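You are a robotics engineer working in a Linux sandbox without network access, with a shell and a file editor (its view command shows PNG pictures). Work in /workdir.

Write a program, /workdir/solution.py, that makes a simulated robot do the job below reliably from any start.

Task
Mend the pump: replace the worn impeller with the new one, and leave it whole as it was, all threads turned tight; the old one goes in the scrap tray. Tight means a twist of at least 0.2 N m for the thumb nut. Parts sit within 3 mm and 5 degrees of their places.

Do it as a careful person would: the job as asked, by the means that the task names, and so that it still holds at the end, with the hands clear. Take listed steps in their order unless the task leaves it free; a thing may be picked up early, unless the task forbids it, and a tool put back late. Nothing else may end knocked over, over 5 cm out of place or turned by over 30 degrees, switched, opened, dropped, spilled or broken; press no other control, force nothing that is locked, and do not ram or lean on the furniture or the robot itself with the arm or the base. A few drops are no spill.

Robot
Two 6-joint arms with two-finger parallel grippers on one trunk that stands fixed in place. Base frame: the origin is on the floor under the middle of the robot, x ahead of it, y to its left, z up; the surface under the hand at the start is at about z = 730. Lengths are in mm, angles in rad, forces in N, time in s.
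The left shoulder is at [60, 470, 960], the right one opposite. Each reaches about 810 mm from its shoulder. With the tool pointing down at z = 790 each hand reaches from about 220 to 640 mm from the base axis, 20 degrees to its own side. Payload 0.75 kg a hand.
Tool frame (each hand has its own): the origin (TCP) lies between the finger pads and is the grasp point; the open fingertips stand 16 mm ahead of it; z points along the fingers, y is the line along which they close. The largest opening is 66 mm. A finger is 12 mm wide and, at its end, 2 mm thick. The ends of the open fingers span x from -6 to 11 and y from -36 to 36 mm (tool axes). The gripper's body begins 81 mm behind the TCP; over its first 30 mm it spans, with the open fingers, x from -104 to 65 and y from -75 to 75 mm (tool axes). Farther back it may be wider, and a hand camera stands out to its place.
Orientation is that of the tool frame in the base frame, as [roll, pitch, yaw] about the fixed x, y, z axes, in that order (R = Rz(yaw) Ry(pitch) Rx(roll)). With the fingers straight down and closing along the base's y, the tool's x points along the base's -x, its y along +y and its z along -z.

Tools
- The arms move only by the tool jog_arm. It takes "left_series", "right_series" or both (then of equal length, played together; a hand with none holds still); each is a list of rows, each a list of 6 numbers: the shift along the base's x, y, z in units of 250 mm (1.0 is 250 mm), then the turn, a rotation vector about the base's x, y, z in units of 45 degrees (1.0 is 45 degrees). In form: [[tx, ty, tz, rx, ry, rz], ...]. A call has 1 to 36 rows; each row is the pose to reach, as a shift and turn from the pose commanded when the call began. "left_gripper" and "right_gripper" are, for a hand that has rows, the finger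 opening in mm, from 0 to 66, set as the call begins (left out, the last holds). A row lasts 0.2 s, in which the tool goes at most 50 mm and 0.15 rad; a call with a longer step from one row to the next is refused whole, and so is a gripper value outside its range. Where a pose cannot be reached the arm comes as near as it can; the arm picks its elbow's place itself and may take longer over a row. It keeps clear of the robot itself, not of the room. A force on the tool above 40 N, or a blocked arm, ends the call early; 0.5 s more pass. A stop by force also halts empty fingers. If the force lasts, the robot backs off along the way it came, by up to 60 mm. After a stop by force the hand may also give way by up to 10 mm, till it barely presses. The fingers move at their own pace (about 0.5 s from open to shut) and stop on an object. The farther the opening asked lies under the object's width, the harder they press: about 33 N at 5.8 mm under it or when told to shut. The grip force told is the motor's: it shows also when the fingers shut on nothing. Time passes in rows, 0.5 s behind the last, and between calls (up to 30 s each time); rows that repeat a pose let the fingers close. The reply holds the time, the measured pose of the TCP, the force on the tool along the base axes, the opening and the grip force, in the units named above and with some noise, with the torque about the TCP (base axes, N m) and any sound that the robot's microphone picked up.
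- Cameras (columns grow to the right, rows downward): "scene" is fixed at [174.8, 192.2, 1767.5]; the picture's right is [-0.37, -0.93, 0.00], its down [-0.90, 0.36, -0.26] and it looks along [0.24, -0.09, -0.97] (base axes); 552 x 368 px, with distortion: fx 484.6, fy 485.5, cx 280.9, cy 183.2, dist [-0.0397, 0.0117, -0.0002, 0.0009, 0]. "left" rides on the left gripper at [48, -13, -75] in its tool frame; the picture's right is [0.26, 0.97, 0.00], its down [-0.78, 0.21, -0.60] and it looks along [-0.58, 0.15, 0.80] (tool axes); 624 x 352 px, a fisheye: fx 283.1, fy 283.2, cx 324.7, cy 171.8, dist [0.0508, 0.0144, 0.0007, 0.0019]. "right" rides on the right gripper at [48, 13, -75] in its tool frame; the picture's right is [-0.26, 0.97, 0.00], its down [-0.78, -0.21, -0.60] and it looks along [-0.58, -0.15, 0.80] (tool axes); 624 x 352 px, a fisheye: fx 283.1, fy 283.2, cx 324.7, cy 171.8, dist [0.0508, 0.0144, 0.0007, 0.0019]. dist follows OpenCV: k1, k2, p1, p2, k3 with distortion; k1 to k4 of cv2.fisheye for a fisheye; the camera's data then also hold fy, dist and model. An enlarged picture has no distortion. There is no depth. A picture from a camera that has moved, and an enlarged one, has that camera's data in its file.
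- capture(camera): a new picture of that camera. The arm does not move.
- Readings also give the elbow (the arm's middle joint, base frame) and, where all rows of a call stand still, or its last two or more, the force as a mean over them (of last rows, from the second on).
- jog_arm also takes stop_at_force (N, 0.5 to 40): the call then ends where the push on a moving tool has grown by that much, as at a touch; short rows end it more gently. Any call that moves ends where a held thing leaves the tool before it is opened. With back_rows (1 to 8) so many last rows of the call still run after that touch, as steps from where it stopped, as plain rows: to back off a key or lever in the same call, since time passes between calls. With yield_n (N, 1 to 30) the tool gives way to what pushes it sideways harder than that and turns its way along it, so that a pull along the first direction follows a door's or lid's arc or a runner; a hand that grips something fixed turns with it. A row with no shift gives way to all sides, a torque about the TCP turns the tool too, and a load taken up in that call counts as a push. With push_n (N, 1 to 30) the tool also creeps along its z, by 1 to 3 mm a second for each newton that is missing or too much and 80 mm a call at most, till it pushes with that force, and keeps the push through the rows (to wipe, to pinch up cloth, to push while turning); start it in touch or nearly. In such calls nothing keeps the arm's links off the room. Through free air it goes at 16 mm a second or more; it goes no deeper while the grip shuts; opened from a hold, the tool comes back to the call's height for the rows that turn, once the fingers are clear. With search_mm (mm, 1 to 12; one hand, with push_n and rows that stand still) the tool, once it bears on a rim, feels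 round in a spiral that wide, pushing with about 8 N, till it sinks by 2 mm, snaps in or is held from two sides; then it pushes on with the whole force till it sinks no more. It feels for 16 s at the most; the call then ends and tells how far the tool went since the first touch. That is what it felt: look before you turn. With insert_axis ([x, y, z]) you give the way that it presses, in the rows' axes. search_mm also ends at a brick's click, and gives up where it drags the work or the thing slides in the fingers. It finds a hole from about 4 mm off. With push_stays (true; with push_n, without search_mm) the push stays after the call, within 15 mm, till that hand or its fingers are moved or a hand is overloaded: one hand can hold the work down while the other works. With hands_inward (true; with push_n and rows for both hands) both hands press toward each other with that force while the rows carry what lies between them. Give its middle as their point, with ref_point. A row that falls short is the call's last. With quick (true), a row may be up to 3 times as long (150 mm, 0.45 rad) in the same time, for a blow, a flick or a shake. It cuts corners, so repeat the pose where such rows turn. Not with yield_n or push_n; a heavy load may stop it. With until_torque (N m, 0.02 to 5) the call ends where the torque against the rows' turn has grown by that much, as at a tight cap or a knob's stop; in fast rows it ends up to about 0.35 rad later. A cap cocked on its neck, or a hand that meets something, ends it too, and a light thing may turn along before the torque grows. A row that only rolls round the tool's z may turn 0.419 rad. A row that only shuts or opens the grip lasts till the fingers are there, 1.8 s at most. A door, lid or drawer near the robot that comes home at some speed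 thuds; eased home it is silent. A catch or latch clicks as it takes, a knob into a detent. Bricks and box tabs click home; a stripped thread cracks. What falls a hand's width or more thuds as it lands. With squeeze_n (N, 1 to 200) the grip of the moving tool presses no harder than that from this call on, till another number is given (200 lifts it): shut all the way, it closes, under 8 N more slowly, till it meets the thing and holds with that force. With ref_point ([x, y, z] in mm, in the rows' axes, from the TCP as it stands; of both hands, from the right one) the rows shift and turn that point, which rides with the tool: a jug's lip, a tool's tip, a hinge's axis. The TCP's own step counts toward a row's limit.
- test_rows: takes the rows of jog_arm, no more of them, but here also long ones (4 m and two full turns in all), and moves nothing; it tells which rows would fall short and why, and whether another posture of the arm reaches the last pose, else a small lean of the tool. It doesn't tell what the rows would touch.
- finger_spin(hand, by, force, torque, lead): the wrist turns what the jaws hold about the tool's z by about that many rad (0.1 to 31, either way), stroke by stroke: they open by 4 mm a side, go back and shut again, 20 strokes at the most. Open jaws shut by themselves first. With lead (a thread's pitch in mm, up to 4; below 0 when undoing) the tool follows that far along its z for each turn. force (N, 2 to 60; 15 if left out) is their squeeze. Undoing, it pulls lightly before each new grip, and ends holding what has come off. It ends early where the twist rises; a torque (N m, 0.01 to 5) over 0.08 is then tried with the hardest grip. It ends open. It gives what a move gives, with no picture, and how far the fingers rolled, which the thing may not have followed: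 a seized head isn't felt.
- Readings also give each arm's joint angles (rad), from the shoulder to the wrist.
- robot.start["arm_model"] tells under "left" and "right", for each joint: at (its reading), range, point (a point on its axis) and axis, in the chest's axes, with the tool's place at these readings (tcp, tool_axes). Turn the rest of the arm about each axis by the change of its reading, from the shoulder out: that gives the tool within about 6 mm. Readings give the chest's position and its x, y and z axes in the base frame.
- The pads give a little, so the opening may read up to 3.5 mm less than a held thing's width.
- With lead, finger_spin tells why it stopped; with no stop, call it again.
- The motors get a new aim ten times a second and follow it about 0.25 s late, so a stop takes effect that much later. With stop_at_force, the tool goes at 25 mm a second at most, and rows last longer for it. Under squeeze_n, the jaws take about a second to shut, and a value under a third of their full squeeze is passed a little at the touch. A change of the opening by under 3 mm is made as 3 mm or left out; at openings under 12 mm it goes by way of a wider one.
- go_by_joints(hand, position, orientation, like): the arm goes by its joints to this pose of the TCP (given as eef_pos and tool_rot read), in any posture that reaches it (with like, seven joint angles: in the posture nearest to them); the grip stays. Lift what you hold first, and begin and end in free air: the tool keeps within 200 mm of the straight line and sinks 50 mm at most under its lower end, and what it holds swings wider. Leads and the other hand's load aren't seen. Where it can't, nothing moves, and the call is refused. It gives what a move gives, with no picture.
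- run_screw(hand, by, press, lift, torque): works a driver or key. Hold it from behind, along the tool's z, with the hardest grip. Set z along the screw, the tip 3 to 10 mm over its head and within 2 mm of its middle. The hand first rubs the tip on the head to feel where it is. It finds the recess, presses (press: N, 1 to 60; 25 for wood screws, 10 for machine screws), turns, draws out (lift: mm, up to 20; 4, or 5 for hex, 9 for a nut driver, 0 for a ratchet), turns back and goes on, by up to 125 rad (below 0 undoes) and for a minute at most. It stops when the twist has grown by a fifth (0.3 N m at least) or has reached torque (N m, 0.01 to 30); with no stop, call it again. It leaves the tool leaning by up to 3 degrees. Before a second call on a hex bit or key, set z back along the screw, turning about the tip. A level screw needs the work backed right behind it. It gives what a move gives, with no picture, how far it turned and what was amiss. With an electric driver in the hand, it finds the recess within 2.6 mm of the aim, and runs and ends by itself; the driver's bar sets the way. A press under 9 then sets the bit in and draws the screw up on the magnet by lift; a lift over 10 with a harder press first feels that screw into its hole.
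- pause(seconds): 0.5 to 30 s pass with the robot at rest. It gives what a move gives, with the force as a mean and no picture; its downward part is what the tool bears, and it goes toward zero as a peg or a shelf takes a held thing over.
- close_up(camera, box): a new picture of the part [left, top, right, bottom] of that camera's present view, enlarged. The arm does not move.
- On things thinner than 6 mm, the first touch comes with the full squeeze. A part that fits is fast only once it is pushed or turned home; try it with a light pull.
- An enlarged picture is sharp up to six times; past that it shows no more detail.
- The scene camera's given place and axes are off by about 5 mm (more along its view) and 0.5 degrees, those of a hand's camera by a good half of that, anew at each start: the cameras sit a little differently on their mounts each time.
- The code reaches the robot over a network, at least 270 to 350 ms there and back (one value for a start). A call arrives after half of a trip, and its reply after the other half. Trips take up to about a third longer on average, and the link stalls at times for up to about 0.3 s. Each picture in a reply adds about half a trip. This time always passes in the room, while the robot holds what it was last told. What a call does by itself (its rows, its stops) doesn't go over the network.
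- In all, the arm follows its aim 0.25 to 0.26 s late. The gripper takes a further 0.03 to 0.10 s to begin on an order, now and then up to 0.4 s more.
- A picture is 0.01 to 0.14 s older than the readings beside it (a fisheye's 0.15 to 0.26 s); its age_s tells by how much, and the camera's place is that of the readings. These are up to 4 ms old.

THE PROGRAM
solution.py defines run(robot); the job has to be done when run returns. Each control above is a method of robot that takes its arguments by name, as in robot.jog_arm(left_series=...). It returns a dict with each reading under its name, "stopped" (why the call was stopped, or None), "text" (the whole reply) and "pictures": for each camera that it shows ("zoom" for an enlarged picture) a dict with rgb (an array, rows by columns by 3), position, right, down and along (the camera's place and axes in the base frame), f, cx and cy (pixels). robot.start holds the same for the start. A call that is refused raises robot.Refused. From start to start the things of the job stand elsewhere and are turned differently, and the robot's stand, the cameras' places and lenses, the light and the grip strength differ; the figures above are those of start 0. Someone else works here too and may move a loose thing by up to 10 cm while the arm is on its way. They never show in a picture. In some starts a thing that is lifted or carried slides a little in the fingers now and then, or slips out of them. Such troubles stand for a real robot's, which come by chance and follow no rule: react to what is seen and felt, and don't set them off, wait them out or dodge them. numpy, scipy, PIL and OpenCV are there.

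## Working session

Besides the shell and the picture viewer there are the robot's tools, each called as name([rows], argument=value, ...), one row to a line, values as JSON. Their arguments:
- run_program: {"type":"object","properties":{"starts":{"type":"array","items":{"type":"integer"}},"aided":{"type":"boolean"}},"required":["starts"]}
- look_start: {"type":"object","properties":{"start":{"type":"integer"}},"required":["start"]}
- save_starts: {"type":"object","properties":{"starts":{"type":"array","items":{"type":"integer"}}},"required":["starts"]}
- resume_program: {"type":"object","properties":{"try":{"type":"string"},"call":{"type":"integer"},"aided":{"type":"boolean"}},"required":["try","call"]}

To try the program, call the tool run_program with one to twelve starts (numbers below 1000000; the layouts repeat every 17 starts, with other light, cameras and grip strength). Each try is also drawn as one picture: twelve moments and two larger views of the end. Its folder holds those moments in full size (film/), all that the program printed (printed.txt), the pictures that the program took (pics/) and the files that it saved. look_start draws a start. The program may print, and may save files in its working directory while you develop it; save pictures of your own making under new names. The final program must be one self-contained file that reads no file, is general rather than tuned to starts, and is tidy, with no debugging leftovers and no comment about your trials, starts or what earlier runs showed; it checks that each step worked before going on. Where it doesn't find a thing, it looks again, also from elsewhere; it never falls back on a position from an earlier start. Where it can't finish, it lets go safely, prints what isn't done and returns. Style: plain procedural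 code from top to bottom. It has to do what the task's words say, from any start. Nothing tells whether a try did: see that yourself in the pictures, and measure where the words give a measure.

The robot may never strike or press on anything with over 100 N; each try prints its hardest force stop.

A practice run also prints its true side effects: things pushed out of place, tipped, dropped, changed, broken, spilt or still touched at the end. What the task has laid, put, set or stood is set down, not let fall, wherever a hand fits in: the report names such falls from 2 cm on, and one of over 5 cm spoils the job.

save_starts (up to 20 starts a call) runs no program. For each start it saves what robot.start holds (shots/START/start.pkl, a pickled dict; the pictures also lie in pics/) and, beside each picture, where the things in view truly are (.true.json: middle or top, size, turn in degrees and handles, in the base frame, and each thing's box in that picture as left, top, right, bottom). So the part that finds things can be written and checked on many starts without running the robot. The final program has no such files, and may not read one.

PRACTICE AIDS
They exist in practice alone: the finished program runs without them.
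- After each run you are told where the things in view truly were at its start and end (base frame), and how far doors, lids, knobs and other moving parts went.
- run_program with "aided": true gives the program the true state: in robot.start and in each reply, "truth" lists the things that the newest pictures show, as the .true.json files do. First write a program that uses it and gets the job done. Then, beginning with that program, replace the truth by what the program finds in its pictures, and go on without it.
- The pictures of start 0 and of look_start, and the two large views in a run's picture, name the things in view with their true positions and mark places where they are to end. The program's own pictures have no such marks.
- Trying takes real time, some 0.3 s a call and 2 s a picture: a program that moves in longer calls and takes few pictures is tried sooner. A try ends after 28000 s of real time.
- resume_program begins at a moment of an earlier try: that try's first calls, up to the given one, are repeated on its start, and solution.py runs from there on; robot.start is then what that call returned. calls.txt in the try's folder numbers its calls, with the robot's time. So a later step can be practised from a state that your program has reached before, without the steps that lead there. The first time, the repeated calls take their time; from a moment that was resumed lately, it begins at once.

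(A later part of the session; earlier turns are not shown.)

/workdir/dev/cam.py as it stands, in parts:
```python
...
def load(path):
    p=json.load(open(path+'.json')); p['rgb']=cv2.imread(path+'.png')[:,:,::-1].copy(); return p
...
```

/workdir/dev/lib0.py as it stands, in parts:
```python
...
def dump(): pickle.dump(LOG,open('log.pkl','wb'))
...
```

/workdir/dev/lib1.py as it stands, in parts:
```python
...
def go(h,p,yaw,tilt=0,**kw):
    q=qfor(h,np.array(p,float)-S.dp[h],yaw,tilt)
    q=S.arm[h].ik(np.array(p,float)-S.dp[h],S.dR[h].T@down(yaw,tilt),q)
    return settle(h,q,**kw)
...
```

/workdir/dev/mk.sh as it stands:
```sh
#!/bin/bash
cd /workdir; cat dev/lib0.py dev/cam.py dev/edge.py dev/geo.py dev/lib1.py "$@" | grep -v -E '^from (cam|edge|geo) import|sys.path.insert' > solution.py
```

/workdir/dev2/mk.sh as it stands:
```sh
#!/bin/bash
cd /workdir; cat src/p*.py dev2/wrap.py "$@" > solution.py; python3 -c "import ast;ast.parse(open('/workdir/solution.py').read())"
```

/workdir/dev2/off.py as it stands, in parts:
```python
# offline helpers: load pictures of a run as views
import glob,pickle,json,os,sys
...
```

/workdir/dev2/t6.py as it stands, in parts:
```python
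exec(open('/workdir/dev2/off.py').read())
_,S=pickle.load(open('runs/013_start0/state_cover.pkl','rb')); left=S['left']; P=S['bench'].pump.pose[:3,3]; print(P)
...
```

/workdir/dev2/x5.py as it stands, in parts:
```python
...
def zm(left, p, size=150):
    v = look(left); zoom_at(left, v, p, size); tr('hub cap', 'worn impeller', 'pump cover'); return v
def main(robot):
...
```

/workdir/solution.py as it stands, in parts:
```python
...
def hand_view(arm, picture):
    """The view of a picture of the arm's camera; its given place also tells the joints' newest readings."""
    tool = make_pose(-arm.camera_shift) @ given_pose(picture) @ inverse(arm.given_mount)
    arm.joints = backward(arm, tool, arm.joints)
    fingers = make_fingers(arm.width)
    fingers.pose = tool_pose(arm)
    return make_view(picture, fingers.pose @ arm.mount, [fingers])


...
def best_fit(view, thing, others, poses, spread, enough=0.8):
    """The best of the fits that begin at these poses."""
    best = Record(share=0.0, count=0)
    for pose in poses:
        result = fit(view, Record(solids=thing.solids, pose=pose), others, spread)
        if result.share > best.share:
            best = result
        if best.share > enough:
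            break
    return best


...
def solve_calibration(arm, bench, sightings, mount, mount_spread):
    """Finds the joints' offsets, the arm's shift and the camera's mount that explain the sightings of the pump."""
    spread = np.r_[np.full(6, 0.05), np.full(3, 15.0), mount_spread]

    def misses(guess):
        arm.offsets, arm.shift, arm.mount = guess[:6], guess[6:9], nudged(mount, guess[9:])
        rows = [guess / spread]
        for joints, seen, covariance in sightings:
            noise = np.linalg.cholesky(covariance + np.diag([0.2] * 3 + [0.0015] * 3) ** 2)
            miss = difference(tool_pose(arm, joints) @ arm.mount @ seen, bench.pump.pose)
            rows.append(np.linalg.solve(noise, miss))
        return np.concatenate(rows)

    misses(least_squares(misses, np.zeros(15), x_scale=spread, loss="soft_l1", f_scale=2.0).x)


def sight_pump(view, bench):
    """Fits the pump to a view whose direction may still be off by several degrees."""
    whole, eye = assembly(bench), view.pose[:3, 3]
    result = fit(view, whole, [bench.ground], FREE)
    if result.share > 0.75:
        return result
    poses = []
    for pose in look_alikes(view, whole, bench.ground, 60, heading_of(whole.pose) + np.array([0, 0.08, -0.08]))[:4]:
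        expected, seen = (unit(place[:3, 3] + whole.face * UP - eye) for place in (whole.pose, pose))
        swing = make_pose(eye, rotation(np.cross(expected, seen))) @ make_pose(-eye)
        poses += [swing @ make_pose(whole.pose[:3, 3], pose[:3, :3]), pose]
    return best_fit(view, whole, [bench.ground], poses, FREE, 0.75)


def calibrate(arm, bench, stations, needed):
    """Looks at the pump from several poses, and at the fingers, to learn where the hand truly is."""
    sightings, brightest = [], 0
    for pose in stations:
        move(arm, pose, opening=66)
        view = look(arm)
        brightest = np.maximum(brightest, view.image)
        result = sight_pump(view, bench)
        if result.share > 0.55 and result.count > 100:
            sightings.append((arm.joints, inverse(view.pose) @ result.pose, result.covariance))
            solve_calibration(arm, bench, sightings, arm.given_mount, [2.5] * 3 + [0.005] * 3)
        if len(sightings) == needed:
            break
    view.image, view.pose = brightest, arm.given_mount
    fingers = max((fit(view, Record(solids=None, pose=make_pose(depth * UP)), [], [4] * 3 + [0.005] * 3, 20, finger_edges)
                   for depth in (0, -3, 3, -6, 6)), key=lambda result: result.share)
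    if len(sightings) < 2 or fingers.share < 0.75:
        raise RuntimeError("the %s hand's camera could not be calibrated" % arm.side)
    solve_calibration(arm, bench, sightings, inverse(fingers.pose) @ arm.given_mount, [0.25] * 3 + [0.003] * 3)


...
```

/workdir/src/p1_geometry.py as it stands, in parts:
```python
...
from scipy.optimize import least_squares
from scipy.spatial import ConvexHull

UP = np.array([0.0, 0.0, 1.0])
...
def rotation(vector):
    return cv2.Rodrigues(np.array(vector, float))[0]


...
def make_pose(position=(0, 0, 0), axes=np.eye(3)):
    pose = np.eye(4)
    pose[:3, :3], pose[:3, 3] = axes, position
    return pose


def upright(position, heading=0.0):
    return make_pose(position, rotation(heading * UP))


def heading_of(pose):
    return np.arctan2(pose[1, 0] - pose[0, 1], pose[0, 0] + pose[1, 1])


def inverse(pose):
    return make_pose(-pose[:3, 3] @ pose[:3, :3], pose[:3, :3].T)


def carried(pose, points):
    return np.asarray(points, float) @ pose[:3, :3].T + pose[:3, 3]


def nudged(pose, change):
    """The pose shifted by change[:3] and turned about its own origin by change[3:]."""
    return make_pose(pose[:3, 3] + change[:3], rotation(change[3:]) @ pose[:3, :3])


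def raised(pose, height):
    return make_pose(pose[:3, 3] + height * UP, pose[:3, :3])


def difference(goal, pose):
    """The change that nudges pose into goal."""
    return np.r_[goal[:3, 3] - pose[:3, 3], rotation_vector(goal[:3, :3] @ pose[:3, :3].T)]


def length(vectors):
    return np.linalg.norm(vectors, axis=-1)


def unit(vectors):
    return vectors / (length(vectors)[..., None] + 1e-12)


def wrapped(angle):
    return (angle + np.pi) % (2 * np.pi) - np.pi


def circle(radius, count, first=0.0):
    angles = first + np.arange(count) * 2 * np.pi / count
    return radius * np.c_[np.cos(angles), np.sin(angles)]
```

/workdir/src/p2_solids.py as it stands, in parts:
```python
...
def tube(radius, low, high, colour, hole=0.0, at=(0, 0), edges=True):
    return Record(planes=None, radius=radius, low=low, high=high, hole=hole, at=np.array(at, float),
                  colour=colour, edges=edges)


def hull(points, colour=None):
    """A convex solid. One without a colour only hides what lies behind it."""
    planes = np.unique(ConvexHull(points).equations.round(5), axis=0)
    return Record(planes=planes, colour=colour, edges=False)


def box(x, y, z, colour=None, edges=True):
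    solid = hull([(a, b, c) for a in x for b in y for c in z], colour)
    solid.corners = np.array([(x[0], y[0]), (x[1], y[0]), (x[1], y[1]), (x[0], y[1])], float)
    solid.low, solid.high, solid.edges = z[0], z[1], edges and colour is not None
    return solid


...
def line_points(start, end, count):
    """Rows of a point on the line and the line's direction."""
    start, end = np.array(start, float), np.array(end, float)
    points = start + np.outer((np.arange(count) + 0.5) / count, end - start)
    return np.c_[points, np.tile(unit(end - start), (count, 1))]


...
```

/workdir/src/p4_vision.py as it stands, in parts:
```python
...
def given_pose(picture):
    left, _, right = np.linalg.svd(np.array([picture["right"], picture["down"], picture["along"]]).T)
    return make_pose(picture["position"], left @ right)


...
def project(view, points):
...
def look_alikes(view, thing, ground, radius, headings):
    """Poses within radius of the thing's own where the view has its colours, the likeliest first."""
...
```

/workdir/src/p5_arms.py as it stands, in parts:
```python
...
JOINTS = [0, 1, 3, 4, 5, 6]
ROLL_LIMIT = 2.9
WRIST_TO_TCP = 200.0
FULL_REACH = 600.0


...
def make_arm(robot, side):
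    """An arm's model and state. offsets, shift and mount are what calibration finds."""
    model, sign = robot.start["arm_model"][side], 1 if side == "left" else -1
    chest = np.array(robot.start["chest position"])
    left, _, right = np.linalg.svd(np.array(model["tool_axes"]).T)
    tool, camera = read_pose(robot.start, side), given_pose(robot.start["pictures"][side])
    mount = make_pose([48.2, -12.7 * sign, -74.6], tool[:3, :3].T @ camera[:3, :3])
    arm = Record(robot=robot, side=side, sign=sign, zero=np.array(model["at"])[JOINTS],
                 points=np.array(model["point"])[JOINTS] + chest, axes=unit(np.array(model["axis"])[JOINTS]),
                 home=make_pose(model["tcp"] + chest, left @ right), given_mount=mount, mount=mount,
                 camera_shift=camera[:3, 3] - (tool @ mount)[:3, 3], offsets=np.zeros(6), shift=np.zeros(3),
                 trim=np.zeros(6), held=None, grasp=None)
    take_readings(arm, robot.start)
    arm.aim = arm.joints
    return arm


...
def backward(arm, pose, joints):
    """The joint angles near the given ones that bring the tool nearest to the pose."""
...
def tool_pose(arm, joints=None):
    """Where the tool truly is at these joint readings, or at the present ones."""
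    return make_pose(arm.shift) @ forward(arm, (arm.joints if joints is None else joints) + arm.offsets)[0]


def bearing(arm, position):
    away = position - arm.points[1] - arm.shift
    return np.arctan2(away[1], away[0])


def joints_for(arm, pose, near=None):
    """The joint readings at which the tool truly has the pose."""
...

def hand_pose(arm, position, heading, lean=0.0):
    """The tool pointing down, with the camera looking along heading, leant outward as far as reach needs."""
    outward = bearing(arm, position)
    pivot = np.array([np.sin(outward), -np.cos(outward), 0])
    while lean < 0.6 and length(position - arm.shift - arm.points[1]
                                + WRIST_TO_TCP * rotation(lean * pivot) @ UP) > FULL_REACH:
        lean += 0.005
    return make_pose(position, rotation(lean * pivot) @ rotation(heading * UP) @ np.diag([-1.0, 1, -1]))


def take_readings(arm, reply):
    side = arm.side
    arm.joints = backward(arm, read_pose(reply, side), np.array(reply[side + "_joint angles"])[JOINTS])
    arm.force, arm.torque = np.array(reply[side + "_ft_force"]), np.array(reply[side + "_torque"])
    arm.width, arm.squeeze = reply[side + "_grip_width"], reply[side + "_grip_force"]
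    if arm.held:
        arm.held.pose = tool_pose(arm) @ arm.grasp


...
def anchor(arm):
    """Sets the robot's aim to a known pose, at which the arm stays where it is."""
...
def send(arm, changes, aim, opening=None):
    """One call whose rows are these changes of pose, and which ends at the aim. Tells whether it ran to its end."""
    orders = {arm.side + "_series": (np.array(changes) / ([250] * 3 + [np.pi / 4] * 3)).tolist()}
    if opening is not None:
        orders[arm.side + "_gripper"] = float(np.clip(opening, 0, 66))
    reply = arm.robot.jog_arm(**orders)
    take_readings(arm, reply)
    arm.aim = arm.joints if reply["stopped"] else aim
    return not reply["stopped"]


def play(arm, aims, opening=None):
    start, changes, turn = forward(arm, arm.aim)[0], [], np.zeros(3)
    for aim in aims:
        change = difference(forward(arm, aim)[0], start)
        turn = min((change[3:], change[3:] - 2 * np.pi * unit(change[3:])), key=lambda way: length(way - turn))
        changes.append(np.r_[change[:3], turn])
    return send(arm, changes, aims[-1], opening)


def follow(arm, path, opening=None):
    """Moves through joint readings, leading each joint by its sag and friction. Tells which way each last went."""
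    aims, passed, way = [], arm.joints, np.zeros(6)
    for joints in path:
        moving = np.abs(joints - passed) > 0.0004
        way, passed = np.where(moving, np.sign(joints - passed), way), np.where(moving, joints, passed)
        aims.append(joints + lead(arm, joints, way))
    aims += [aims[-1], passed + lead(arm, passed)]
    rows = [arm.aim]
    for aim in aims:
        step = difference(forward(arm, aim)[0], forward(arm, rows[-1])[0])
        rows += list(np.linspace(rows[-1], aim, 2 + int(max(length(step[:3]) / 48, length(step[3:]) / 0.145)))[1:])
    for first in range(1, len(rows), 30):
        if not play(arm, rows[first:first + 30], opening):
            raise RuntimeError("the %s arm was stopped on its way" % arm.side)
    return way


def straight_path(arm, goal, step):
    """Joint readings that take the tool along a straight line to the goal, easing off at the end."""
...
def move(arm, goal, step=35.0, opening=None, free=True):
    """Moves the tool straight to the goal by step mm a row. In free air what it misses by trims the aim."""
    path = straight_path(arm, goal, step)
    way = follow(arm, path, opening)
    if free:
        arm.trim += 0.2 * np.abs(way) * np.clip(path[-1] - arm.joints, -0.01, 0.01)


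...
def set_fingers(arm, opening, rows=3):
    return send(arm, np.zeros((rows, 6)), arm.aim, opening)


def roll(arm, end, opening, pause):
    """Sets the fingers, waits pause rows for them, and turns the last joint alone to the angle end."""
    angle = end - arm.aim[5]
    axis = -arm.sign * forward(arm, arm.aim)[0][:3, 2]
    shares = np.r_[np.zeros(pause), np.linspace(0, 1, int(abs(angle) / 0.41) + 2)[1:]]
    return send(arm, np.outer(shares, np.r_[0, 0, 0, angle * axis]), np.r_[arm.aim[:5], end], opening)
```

View /workdir/v.png

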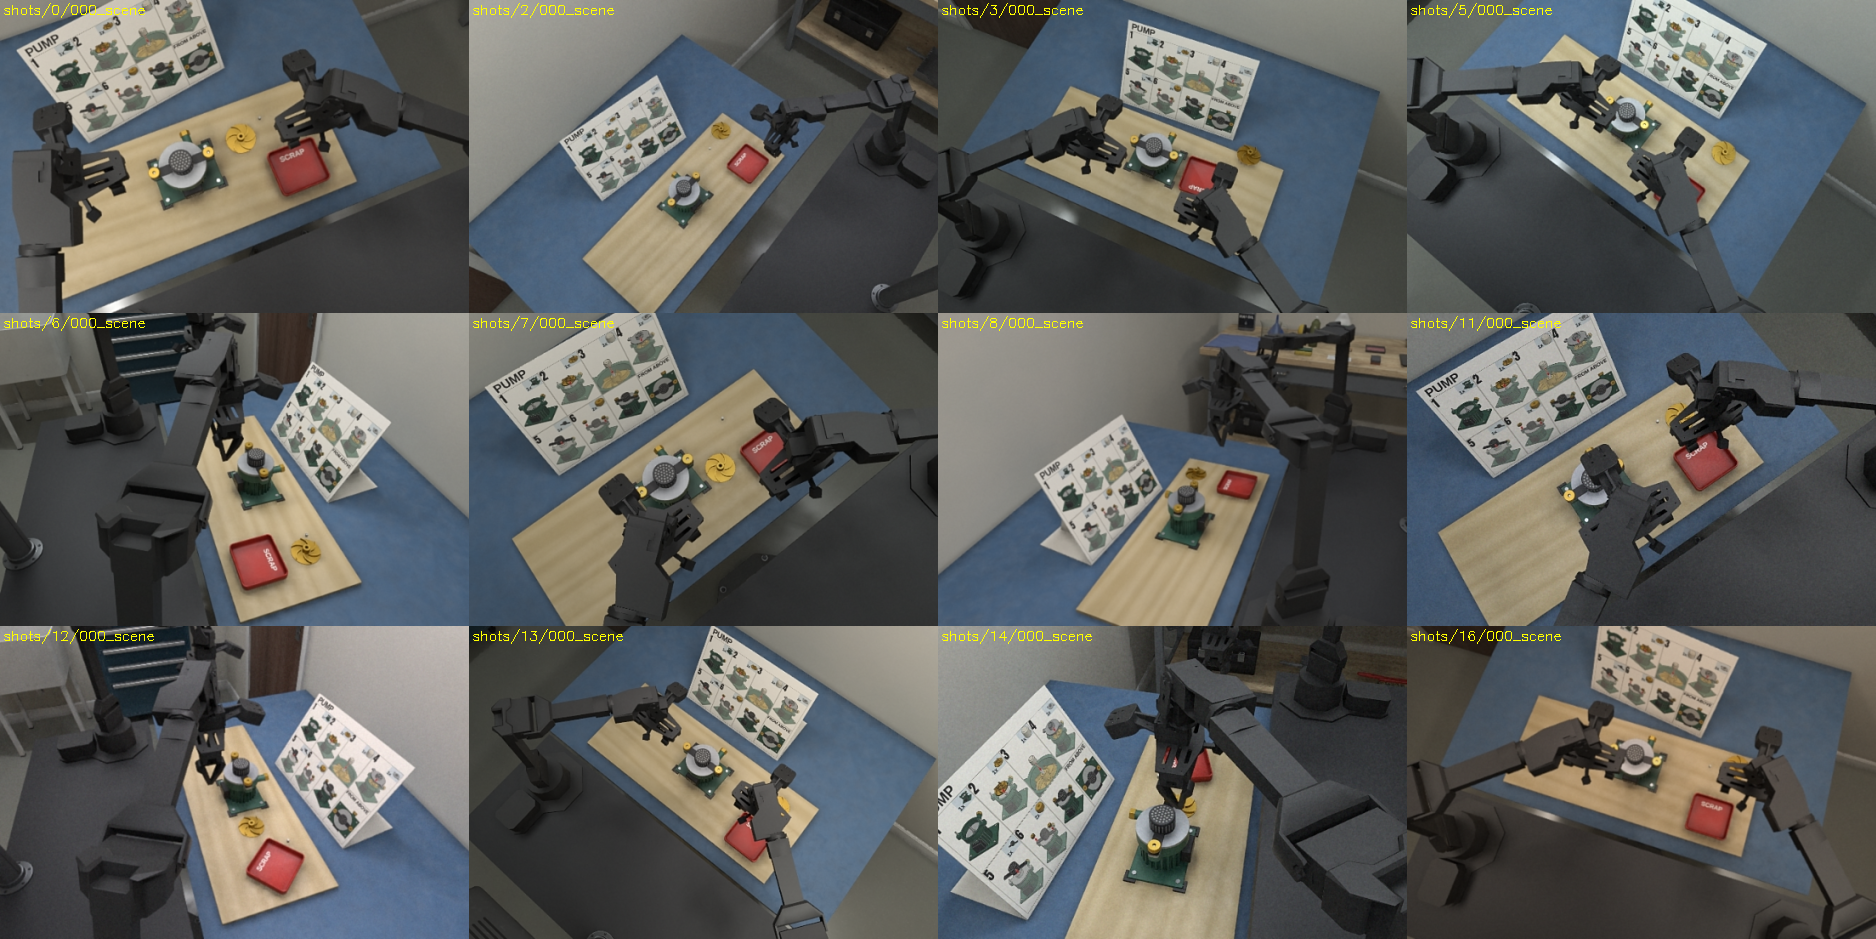

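```bash
cd /workdir && cp -r src src_old1 && cat > src/p3_things.py <<'EOF'
# ---------------------------------------------------------------- the things of the job

WOOD, GREEN, BRASS, GREY = (205, 175, 125), (45, 85, 68), (215, 160, 45), (180, 178, 180)
DARK, STEEL, MESH, RED, BROWN = (55, 53, 55), (225, 222, 218), (150, 148, 142), (165, 40, 38), (105, 68, 45)
BOARD_TOP = 742.0
STUD_SPACING = 66.0
STUD_TOP = 120.0
SHAFT_TOP = 108.0
THREAD_LENGTH = 6.0


def make_thing(name, solids, radius, face, headings=1):
    """A thing's origin is the middle of its foot, and face the height of what shows most from above.

    headings says at how many turns, within half a circle, it has to be looked for.
    """
    return Record(name=name, solids=solids, radius=radius, face=face, headings=headings, pose=None, seated=False)


def make_part(thing, seat, entry, width, pinch, seated=True):
    """A part of the pump: its foot meets its guide at the height entry; it is gripped at the height pinch."""
    return Record(**{**vars(thing), "seated": seated}, seat=make_pose(seat), entry=entry, width=width, pinch=pinch)


def make_pump():
    solids = [box((-59.6, 59.6), (-79.5, 79.5), (0, 8.3), GREEN), tube(50, 8, 75, GREEN, edges=False),
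              tube(55.8, 74, 98, GREEN, 46.2), tube(46.2, 74, 76, GREY, edges=False), tube(4, 76, SHAFT_TOP, STEEL),
              box((-68, -30), (-27, 27), (18, 62)), box((30, 82), (-44, -16), (74, 102))]
    for side in (1, -1):
        solids += [box((-12, 12), (side * 50, side * 78), (84, 98), GREEN, False),
                   tube(3, 98, STUD_TOP - 0.4, STEEL, at=(0, side * STUD_SPACING))]
        for end in (1, -1):
            solids += [tube(4.7, 8.3, 11.8, STEEL, at=(end * 48, side * 68)),
                       box((end * 43, end * 68), (side * 80.5, side * 88), (0, 12)),
                       box((end * 60.5, end * 68), (side * 62, side * 88), (0, 12))]
    return make_thing("pump", solids, 75, 110, 8)


def make_impeller(name, colour, seated):
    solids = [tube(40, 0, 3, colour, 4.5), tube(10, 3, 22, colour, 4.5)]
    return make_part(make_thing(name, solids, 44, 5), (0, 0, 78), SHAFT_TOP, 20, 18.5, seated)


def make_cap():
    solids = [tube(9.05, 0, 12, STEEL), tube(7, 12, 14, STEEL, edges=False)]
    return make_part(make_thing("hub cap", solids, 12, 12), (0, 0, 100), SHAFT_TOP, 18, 8)


def make_cover():
    solids = [tube(55.9, 0, 5.8, GREY, 15.1), tube(21.8, 5.8, 24, GREY, 15.1)]
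    for side in (1, -1):
        solids += [box((-10.9, 10.9), (side * 53, side * 77.8), (0, 5.8), GREY)]
    return make_part(make_thing("cover", solids, 62, 6, 12), (0, 0, 98), STUD_TOP, 44, 16)


def make_strainer():
    solids = [tube(26.9, 4, 32.7, DARK), tube(25.6, 4, 34, DARK, edges=False),
              box((-10.9, 10.9), (-77.8, 77.8), (0, 4), DARK)]
    for spot in [(0, 0), *circle(7, 6, np.radians(30)), *circle(13.5, 12), *circle(20, 18, np.radians(10))]:
        solids.append(tube(2.04, 34, 34.1, MESH, at=spot))
    return make_part(make_thing("strainer", solids, 58, 20, 12), (0, 0, 104), STUD_TOP, 54, 20)


def make_nut(name, side):
    solids = [tube(12.7, 7, 15.4, BRASS, 3.15), tube(12, 15.4, 16, BRASS, 3.15, edges=False),
              tube(7, 0, 7, BRASS, edges=False)]
    return make_part(make_thing(name, solids, 15, 16), (0, side * STUD_SPACING, 108), STUD_TOP, 26, 11.5)


def make_tray():
    solids = [box((-61, 61), (-56, 56), (0, 4), RED, False)]
    for side in (1, -1):
        solids += [box((-58, 58), (side * 56, side * 60), (0, 25), RED), box((side * 61, side * 65), (-53, 53), (0, 25), RED)]
    return make_thing("scrap tray", solids, 75, 20, 8)


def make_fingers(width):
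    solids = []
    for side in (1, -1):
        corners = [(-4, -1, 18), (11, -1, 18), (-4, 4, 18), (11, 4, 18), (-32, 4, -70), (28, 4, -70),
                   (-32, 36, -50), (28, 36, -50), (-32, 50, -80), (40, 50, -80), (40, 50, -45)]
        solids.append(hull([(x, side * (width / 2 + y), z) for x, y, z in corners]))
    return make_thing("fingers", solids, 0, 0)


def finger_edges(view, fingers, others):
    """The outline of the wide open fingers, which stand dark against what is behind them."""
    lines = [((9.1, 35.86, 14), (17.1, 53.06, -26), 14), ((-1.8, 33.15, 14), (-17.25, 37.45, -29), 14),
             ((7.15, 33, 16), (0.45, 33, 16), 8)]
    rows = np.vstack([line_points(np.multiply(start, side), np.multiply(end, side), count)
                      for side in ((1, 1, 1), (1, -1, 1)) for start, end, count in lines])
    inside = np.c_[np.full(len(rows), 3), 37 * np.sign(rows[:, 1]), np.zeros(len(rows))]
    pixels, ahead, inside = (project(view, carried(fingers.pose, points))
                             for points in (rows[:, :3], rows[:, :3] + 0.1 * rows[:, 3:], inside))
    normals = unit(ahead - pixels) @ [[0, -1], [1, 0]]
    normals *= np.sign(((pixels - inside) * normals).sum(1))[:, None]
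    return Record(points=rows[:, :3], normals=normals, steps=np.tile([1.0, 0, 0], (len(rows), 1)))


def make_bench(robot):
    """The arms and all things of the job, as they are before it."""
    ground = make_thing("board", [box((-2000, 2000), (-2000, 2000), (-12, 0), WOOD, False)], 0, 0)
    ground.pose = upright(BOARD_TOP * UP)
    bench = Record(robot=robot, left=make_arm(robot, "left"), right=make_arm(robot, "right"), ground=ground,
                   pump=make_pump(), tray=make_tray(), cap=make_cap(), cover=make_cover(), strainer=make_strainer(),
                   worn=make_impeller("worn impeller", BROWN, True), new=make_impeller("new impeller", BRASS, False),
                   nuts=[make_nut("right thumb nut", -1), make_nut("left thumb nut", 1)])
    bench.parts = [bench.worn, bench.new, bench.cap, bench.cover, bench.strainer, *bench.nuts]
    return bench


def shifted_solid(solid, offset):
    moved = Record(**vars(solid))
    moved.low, moved.high = solid.low + offset[2], solid.high + offset[2]
    if solid.planes is None:
        moved.at = solid.at + offset[:2]
    else:
        moved.corners = solid.corners + offset[:2]
        moved.planes = np.c_[solid.planes[:, :3], solid.planes[:, 3] - solid.planes[:, :3] @ offset]
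    return moved


def assembly(bench, but=None):
    """The pump with the parts that now sit on it, as one thing."""
    solids = bench.pump.solids + [shifted_solid(solid, part.seat[:3, 3]) for part in bench.parts
                                  if part.seated and part is not but for solid in part.solids]
    return Record(**{**vars(bench.pump), "solids": solids})


def others(bench, thing):
    """All things with a known place but this one."""
    loose = [other for other in [bench.tray, *bench.parts] if not other.seated]
    whole = [] if thing.name == "pump" else [assembly(bench, thing)]
    return [other for other in whole + loose if other.pose is not None and other.name != thing.name]


def put_pump(bench, pose):
    bench.pump.pose = pose
    for part in bench.parts:
        if part.seated:
            part.pose = pose @ part.seat


def top_points(thing):
    """Points round the top of each of the thing's solids."""
    rows = []
    for solid in thing.solids:
        if solid.planes is None:
            ring = solid.at + circle(solid.radius, 2 + int(solid.radius / 2))
        else:
            ring = np.linspace(solid.corners, np.roll(solid.corners, 1, 0), 8, endpoint=False).reshape(-1, 2)
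        rows.append(np.c_[ring, np.full(len(ring), solid.high)])
    return carried(thing.pose, np.vstack(rows))


EOF
python3 - <<'EOF'
import re
p='/workdir/src/p5_arms.py'; s=open(p).read()
s=s.replace('''ROLL_LIMIT = 2.9
WRIST_TO_TCP = 200.0
FULL_REACH = 600.0
''','''ROLL_LIMIT = 2.85
WRIST_TO_TCP = 200.0
EASY_REACH = 590.0
FULL_REACH = 603.0
''')
s=s.replace('''trim=np.zeros(6), held=None, grasp=None)''','''trim=np.zeros(6), calibrated=False, held=None, grasp=None)''')
a=s.index('def hand_pose'); b=s.index('def take_readings')
s=s[:a]+'''def hand_pose(position, heading, lean=0.0):
    """The tool pointing down, with the camera looking along heading and the fingers leant that way."""
    return make_pose(position, rotation(heading * UP) @ rotation([0, -lean, 0]) @ np.diag([-1.0, 1, -1]))


def needed_lean(arm, pose, reach):
    """How far the tool has to lean outward about its TCP for the wrist to be within reach."""
    for lean in np.arange(0, 0.7, 0.005):
        if length(carried(leant(arm, pose, lean), -WRIST_TO_TCP * UP) - arm.shift - arm.points[1]) <= reach:
            break
    return lean


def leant(arm, pose, lean):
    outward = bearing(arm, pose[:3, 3])
    return nudged(pose, lean * np.array([0, 0, 0, np.sin(outward), -np.cos(outward), 0]))


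'''+s[b:]
s=s.replace('''    take_readings(arm, reply)
    arm.aim = arm.joints if reply["stopped"] else aim
    return not reply["stopped"]
''','''    take_readings(arm, reply)
    arm.aim = aim
    if reply["stopped"] or "out of reach" in reply["text"]:
        anchor(arm)
        raise RuntimeError("the %s arm fell short: %s" % (arm.side, reply["stopped"] or "out of reach"))
''')
s=s.replace('''which ends at the aim. Tells whether it ran to its end."""''','''which ends at the aim."""''')
s=s.replace('''    return send(arm, changes, aims[-1], opening)''','''    send(arm, changes, aims[-1], opening)''')
s=s.replace('''        if not play(arm, rows[first:first + 30], opening):
            raise RuntimeError("the %s arm was stopped on its way" % arm.side)
''','''        play(arm, rows[first:first + 30], opening)
''')
s=s.replace('''    path = straight_path(arm, goal, step)
''','''    path = straight_path(arm, leant(arm, goal, needed_lean(arm, goal, FULL_REACH)), step)
''')
s=s.replace('''    return send(arm, np.zeros((rows, 6)), arm.aim, opening)''','''    send(arm, np.zeros((rows, 6)), arm.aim, opening)''')
s=s.replace('''    return send(arm, np.outer(''','''    send(arm, np.outer(''')
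open(p,'w').write(s)
EOF
cat > src/p6_looking.py <<'EOF'
# ---------------------------------------------------------------- looking and calibrating

FREE = (40, 40, 40, 0.2, 0.2, 0.2)
STANDING = (20, 20, 1.5, 0.002, 0.002, 0.1)
FROM_AFAR = (20, 20, 5, 0.005, 0.005, 0.2)
IN_HAND = (1.5, 1.5, 1.5, 0.01, 0.01, 0.03)
TRAVEL_HEIGHT = BOARD_TOP + 182


def hand_view(arm, picture):
    """The view of a picture of the arm's camera; its given place also tells the joints' newest readings."""
    tool = make_pose(-arm.camera_shift) @ given_pose(picture) @ inverse(arm.given_mount)
    arm.joints = backward(arm, tool, arm.joints)
    fingers = make_fingers(arm.width)
    fingers.pose = tool_pose(arm)
    if arm.held:
        arm.held.pose = fingers.pose @ arm.grasp
    return make_view(picture, fingers.pose @ arm.mount, [fingers])


def look(arm):
    return hand_view(arm, arm.robot.capture(camera=arm.side)["pictures"][arm.side])


def enlarge(robot, camera, view, thing, margin):
    """An enlarged picture of the thing and of margin mm round it."""
    middle = carried(thing.pose, thing.face * UP)
    limits = np.array(view.image.shape[1::-1])
    half = view.focal[0] * (1.3 * thing.radius + margin) / length(middle - view.pose[:3, 3])
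    size = int(np.clip(2 * half, 70, limits.min()))
    corner = np.clip(project(view, middle) - size / 2, 0, limits - size).astype(int).tolist()
    return robot.close_up(camera=camera, box=corner + [edge + size for edge in corner])["pictures"]["zoom"]


def look_closely(arm, thing, margin):
    if thing.radius > 30:
        return look(arm)
    lens = make_view(arm.lens, tool_pose(arm) @ arm.mount)
    return hand_view(arm, enlarge(arm.robot, arm.side, lens, thing, margin))


def scene_view(picture):
    return make_view(picture, given_pose(picture))


def best_fit(view, bench, thing, poses, spread, enough=0.8):
    """The best of the fits that begin at these poses."""
    best = Record(share=0.0, count=0)
    for pose in poses:
        result = fit(view, Record(**{**vars(thing), "pose": pose}), [bench.ground, *others(bench, thing)], spread)
        if result.share > best.share:
            best = result
        if best.share > enough:
            break
    return best


def is_found(result):
    return result.share > 0.5 and result.count > 25


def stand(bench, thing, pose):
    """Notes that the thing stands upright at the pose; of its two like headings, the nearer to its last."""
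    last = heading_of(thing.pose)
    pose = upright(pose[:3, 3], last + wrapped(2 * (heading_of(pose) - last)) / 2)
    if thing.name == "pump":
        put_pump(bench, pose)
    else:
        thing.pose = pose


def candidates(view, bench, thing, centre, radius):
    """Poses on the board, within radius of centre, where the view looks like the thing."""
    masked = Record(**{**vars(view), "hiding": view.hiding + others(bench, thing)})
    trial = Record(**{**vars(thing), "pose": upright([*centre[:2], BOARD_TOP])})
    return look_alikes(masked, trial, bench.ground, radius, np.arange(thing.headings) * np.pi / thing.headings)[:3]


def rest(arm):
    """Takes the hand up and aside, out of the way of the other arm and of the scene camera."""
    here = tool_pose(arm)
    if here[2, 3] < TRAVEL_HEIGHT:
        move(arm, raised(here, TRAVEL_HEIGHT - here[2, 3]), 25)
    move(arm, hand_pose(arm.points[1] + [270, arm.sign * 130, 50], arm.sign * 0.45), 45)


def find_from_afar(bench, thing):
    """Looks for the thing all over the table with the scene camera, first coarsely and then enlarged."""
    view = scene_view(bench.robot.capture(camera="scene")["pictures"]["scene"])
    for pose in candidates(view, bench, thing, [430, 50], 420):
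        trial = Record(**{**vars(thing), "pose": pose})
        close = scene_view(enlarge(bench.robot, "scene", view, trial, 25))
        turns = (0, 0.13, -0.13, np.pi / 2) if thing.headings > 1 else (0,)
        result = best_fit(close, bench, thing, [pose @ upright([0, 0, 0], turn) for turn in turns], FROM_AFAR)
        if is_found(result):
            trial.pose = thing.pose = make_pose() if thing.pose is None else thing.pose
            stand(bench, thing, raised(result.pose, BOARD_TOP - result.pose[2, 3]))
            return True
    return False


def solve_calibration(arm, bench, sightings, mount, mount_spread):
    """Finds the joints' offsets, the arm's shift and the camera's mount that explain the sightings of the pump."""
    spread = np.r_[np.full(6, 0.05), np.full(3, 15.0), mount_spread]

    def misses(guess):
        arm.offsets, arm.shift, arm.mount = guess[:6], guess[6:9], nudged(mount, guess[9:])
        rows = [guess / spread]
        for joints, seen, covariance in sightings:
            noise = np.linalg.cholesky(covariance + np.diag([0.2] * 3 + [0.0015] * 3) ** 2)
            miss = difference(tool_pose(arm, joints) @ arm.mount @ seen, bench.pump.pose)
            rows.append(np.linalg.solve(noise, miss))
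        return np.concatenate(rows)

    misses(least_squares(misses, np.zeros(15), x_scale=spread, loss="soft_l1", f_scale=2.0).x)


def sight_pump(view, bench):
    """Fits the pump to a view whose direction may still be off by several degrees."""
    whole, eye = assembly(bench), view.pose[:3, 3]
    result = best_fit(view, bench, whole, [whole.pose], FREE)
    if result.share > 0.75:
        return result
    poses = [whole.pose]
    for pose in look_alikes(view, whole, bench.ground, 60, heading_of(whole.pose) + np.array([0, 0.08, -0.08]))[:4]:
        expected, seen = (unit(place[:3, 3] + whole.face * UP - eye) for place in (whole.pose, pose))
        swing = make_pose(eye, rotation(np.cross(expected, seen))) @ make_pose(-eye)
        poses += [swing @ make_pose(whole.pose[:3, 3], pose[:3, :3]), pose]
    return best_fit(view, bench, whole, poses, FREE, 0.75)


def stations(arm, bench):
    """Hand poses from which the camera sees the pump in several different ways."""
    centre = bench.pump.pose[:3, 3]
    outward = bearing(arm, centre)
    beyond = length((centre - arm.points[1])[:2]) - 600
    poses = []
    for back, height, turn, lean in [(90, 250, 0, 0.1), (40, 200, 1.3, 0), (40, 200, -1.3, 0), (140, 190, 0, 0.4),
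                                     (50, 190, 0.5, 0), (60, 220, -0.5, 0), (100, 230, 0.8, 0.2)]:
        if beyond > 0:
            back, turn, lean = back + beyond, 0.4 * turn, lean + 0.1 + beyond / 500
        pose = hand_pose(centre + [*circle(-back, 1, outward)[0], height], outward + turn)
        poses.append(leant(arm, pose, lean))
    return poses


def calibrate(arm, bench):
    """Looks at the pump from several poses, and at the fingers, to learn where the hand truly is."""
    sightings, brightest = [], 0
    for pose in stations(arm, bench):
        move(arm, pose, opening=66)
        view = look(arm)
        brightest = np.maximum(brightest, view.image)
        result = sight_pump(view, bench)
        if result.share > 0.55 and result.count > 100:
            sightings.append((arm.joints, inverse(view.pose) @ result.pose, result.covariance))
            solve_calibration(arm, bench, sightings, arm.given_mount, [2.5] * 3 + [0.005] * 3)
        if len(sightings) == 4:
            break
    view.image, view.pose = brightest, arm.given_mount
    fingers = max((fit(view, Record(solids=None, pose=make_pose(depth * UP)), [], [4] * 3 + [0.005] * 3, 20, finger_edges)
                   for depth in (0, -3, 3, -6, 6)), key=lambda result: result.share)
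    if len(sightings) < 2 or fingers.share < 0.75:
        raise RuntimeError("the %s hand's camera could not be calibrated" % arm.side)
    solve_calibration(arm, bench, sightings, inverse(fingers.pose) @ arm.given_mount, [0.25] * 3 + [0.003] * 3)
    arm.calibrated = True


EOF
sed -i 's/trim=np.zeros(6), calibrated=False/trim=np.zeros(6), lens=robot.start["pictures"][side], calibrated=False/' src/p5_arms.py
cat > src/p7_handling.py <<'EOF'
# ---------------------------------------------------------------- taking and putting

PINCH_AHEAD = 11.0
HOVER = 42.0
HAND_BODY = [box((-104, 65), (-75, 75), (-300, -81)), box((25, 78), (-38, 38), (-300, -62))]


def pinch_pose(point, heading, lean):
    """The tool's pose at which the ends of the fingers are on either side of the point."""
    return hand_pose(point, heading, lean) @ make_pose(-PINCH_AHEAD * UP)


def lean_for(arm, point):
    """The lean with which the hand works easily at the point."""
    return needed_lean(arm, hand_pose(point + 22 * UP, 0), EASY_REACH)


def clearance(pose, opening, obstacles):
    """How far the hand at this pose stays from the obstacles' points."""
    local = carried(inverse(pose), obstacles)
    return min((local @ solid.planes[:, :3].T + solid.planes[:, 3]).max(1).min()
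               for solid in HAND_BODY + make_fingers(opening).solids)


def grip_pose(arm, bench, part, pose, lean):
    """How to hold the part when it has this pose: with the heading that leaves the hand most room."""
    point = carried(pose, part.pinch * UP)
    outward = bearing(arm, point)
    if part.seated or pose[2, 3] > BOARD_TOP + 50:
        return pinch_pose(point, outward, lean)
    obstacles = np.vstack([top_points(other) for other in others(bench, part)])

    def merit(turn):
        grip = pinch_pose(point, outward + turn, lean)
        room = min(clearance(grip, part.width + 14, obstacles), 15)
        return room - 3 * abs(turn) - 200 * needed_lean(arm, grip, EASY_REACH + 3)

    return pinch_pose(point, outward + max(np.arange(-2.2, 2.21, 0.2), key=merit), lean)


def travel(arm, bench, goal, opening=None):
    """Moves up, over and down to the goal, high enough to clear the pump where the way leads near it."""
    here = tool_pose(arm)
    line = np.linspace(here[:2, 3], goal[:2, 3], 20)
    if length(line[-1] - line[0]) > 12:
        height = max(here[2, 3], goal[2, 3], BOARD_TOP + 72)
        if length(line - bench.pump.pose[:2, 3]).min() < 215:
            height = max(height, TRAVEL_HEIGHT)
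        if height > here[2, 3] + 8:
            move(arm, raised(here, height - here[2, 3]), 25)
        if height > goal[2, 3] + 8:
            move(arm, raised(goal, height - goal[2, 3]), opening=opening)
    move(arm, goal, opening=opening)


def sight(arm, bench, thing):
    """Fits the thing, or the pump if it sits on that, where it is thought to be. Tells whether it is there."""
    thing = assembly(bench) if thing.seated or thing is bench.pump else thing
    result = best_fit(look_closely(arm, thing, 10), bench, thing, [thing.pose], STANDING)
    if is_found(result):
        stand(bench, thing, result.pose)
    return is_found(result)


def search(arm, bench, thing):
    """Looks for a thing that is not where it was: from here, from farther off, then with the scene camera."""
    thing = assembly(bench) if thing.seated or thing is bench.pump else thing
    centre = thing.pose[:3, 3]
    for turn in (None, 0, 1.0, -1.0):
        if turn is not None:
            heading = bearing(arm, centre) + turn
            travel(arm, bench, hand_pose([*(centre[:2] - circle(70, 1, heading)[0]), TRAVEL_HEIGHT + 20], heading))
        view = look(arm)
        result = best_fit(view, bench, thing, candidates(view, bench, thing, centre, 140), FROM_AFAR)
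        if is_found(result):
            stand(bench, thing, raised(result.pose, BOARD_TOP - result.pose[2, 3]))
            return
    rest(arm)
    if not find_from_afar(bench, thing):
        raise RuntimeError("the %s is not to be found" % thing.name)


def approach(arm, bench, thing, goal_of, height, opening=None):
    """Brings the hand to height over a goal that goes with the thing, and follows the thing if it was moved."""
    for _ in range(6):
        goal = goal_of()
        travel(arm, bench, raised(goal, height), opening)
        if not sight(arm, bench, thing):
            search(arm, bench, thing)
        elif length((goal_of() - goal)[:2, 3]) < 8:
            return goal_of()
    raise RuntimeError("the %s could not be approached" % thing.name)


def holds(arm, part):
    return abs(arm.width + 0.8 - part.width) < 2.5 and arm.squeeze > 10


def pick(arm, bench, part, lean):
    """Grips the part, with the hand leant at least by lean, and lifts it off what it stands on."""
    def grip():
        return grip_pose(arm, bench, part, part.pose, max(lean, lean_for(arm, carried(part.pose, part.pinch * UP))))

    goal = approach(arm, bench, part, grip, HOVER, 66)
    opening = min(part.width + 13, 66)
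    move(arm, raised(goal, 16), 20, opening)
    move(arm, goal, 6)
    settle(arm, goal)
    set_fingers(arm, 0)
    if not holds(arm, part):
        set_fingers(arm, opening)
        raise RuntimeError("the fingers missed the %s" % part.name)
    arm.held, arm.grasp = part, inverse(tool_pose(arm)) @ part.pose
    arm.grasp[1, 3] = 0
    check_grasp(arm, bench)
    rise = part.entry - part.seat[2, 3] + 5 if part.seated else 8
    here, part.seated = tool_pose(arm), False
    move(arm, raised(here, rise), 5, free=False)


def check_grasp(arm, bench):
    """Measures how the held part lies between the fingers."""
    part = arm.held
    view = look_closely(arm, part, 6)
    result = best_fit(view, bench, part, [part.pose], IN_HAND)
    return result


def release(arm, opening):
    """Opens the fingers and draws them up clear of the part."""
    arm.held = None
    set_fingers(arm, opening)
    here = tool_pose(arm)
    move(arm, raised(here, 12), 6, free=False)
    move(arm, raised(here, HOVER), 20, 66)


def set_down(arm, goal):
    """Lowers the held part till it rests, about at the tool's pose goal, and lets it go."""
    part = arm.held
    move(arm, raised(goal, 10), 20)
    for depth in (2, 4, 6, 8):
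        move(arm, raised(goal, -depth), 4, free=False)
        if tool_pose(arm)[2, 3] > goal[2, 3] - depth + 1.5:
            break
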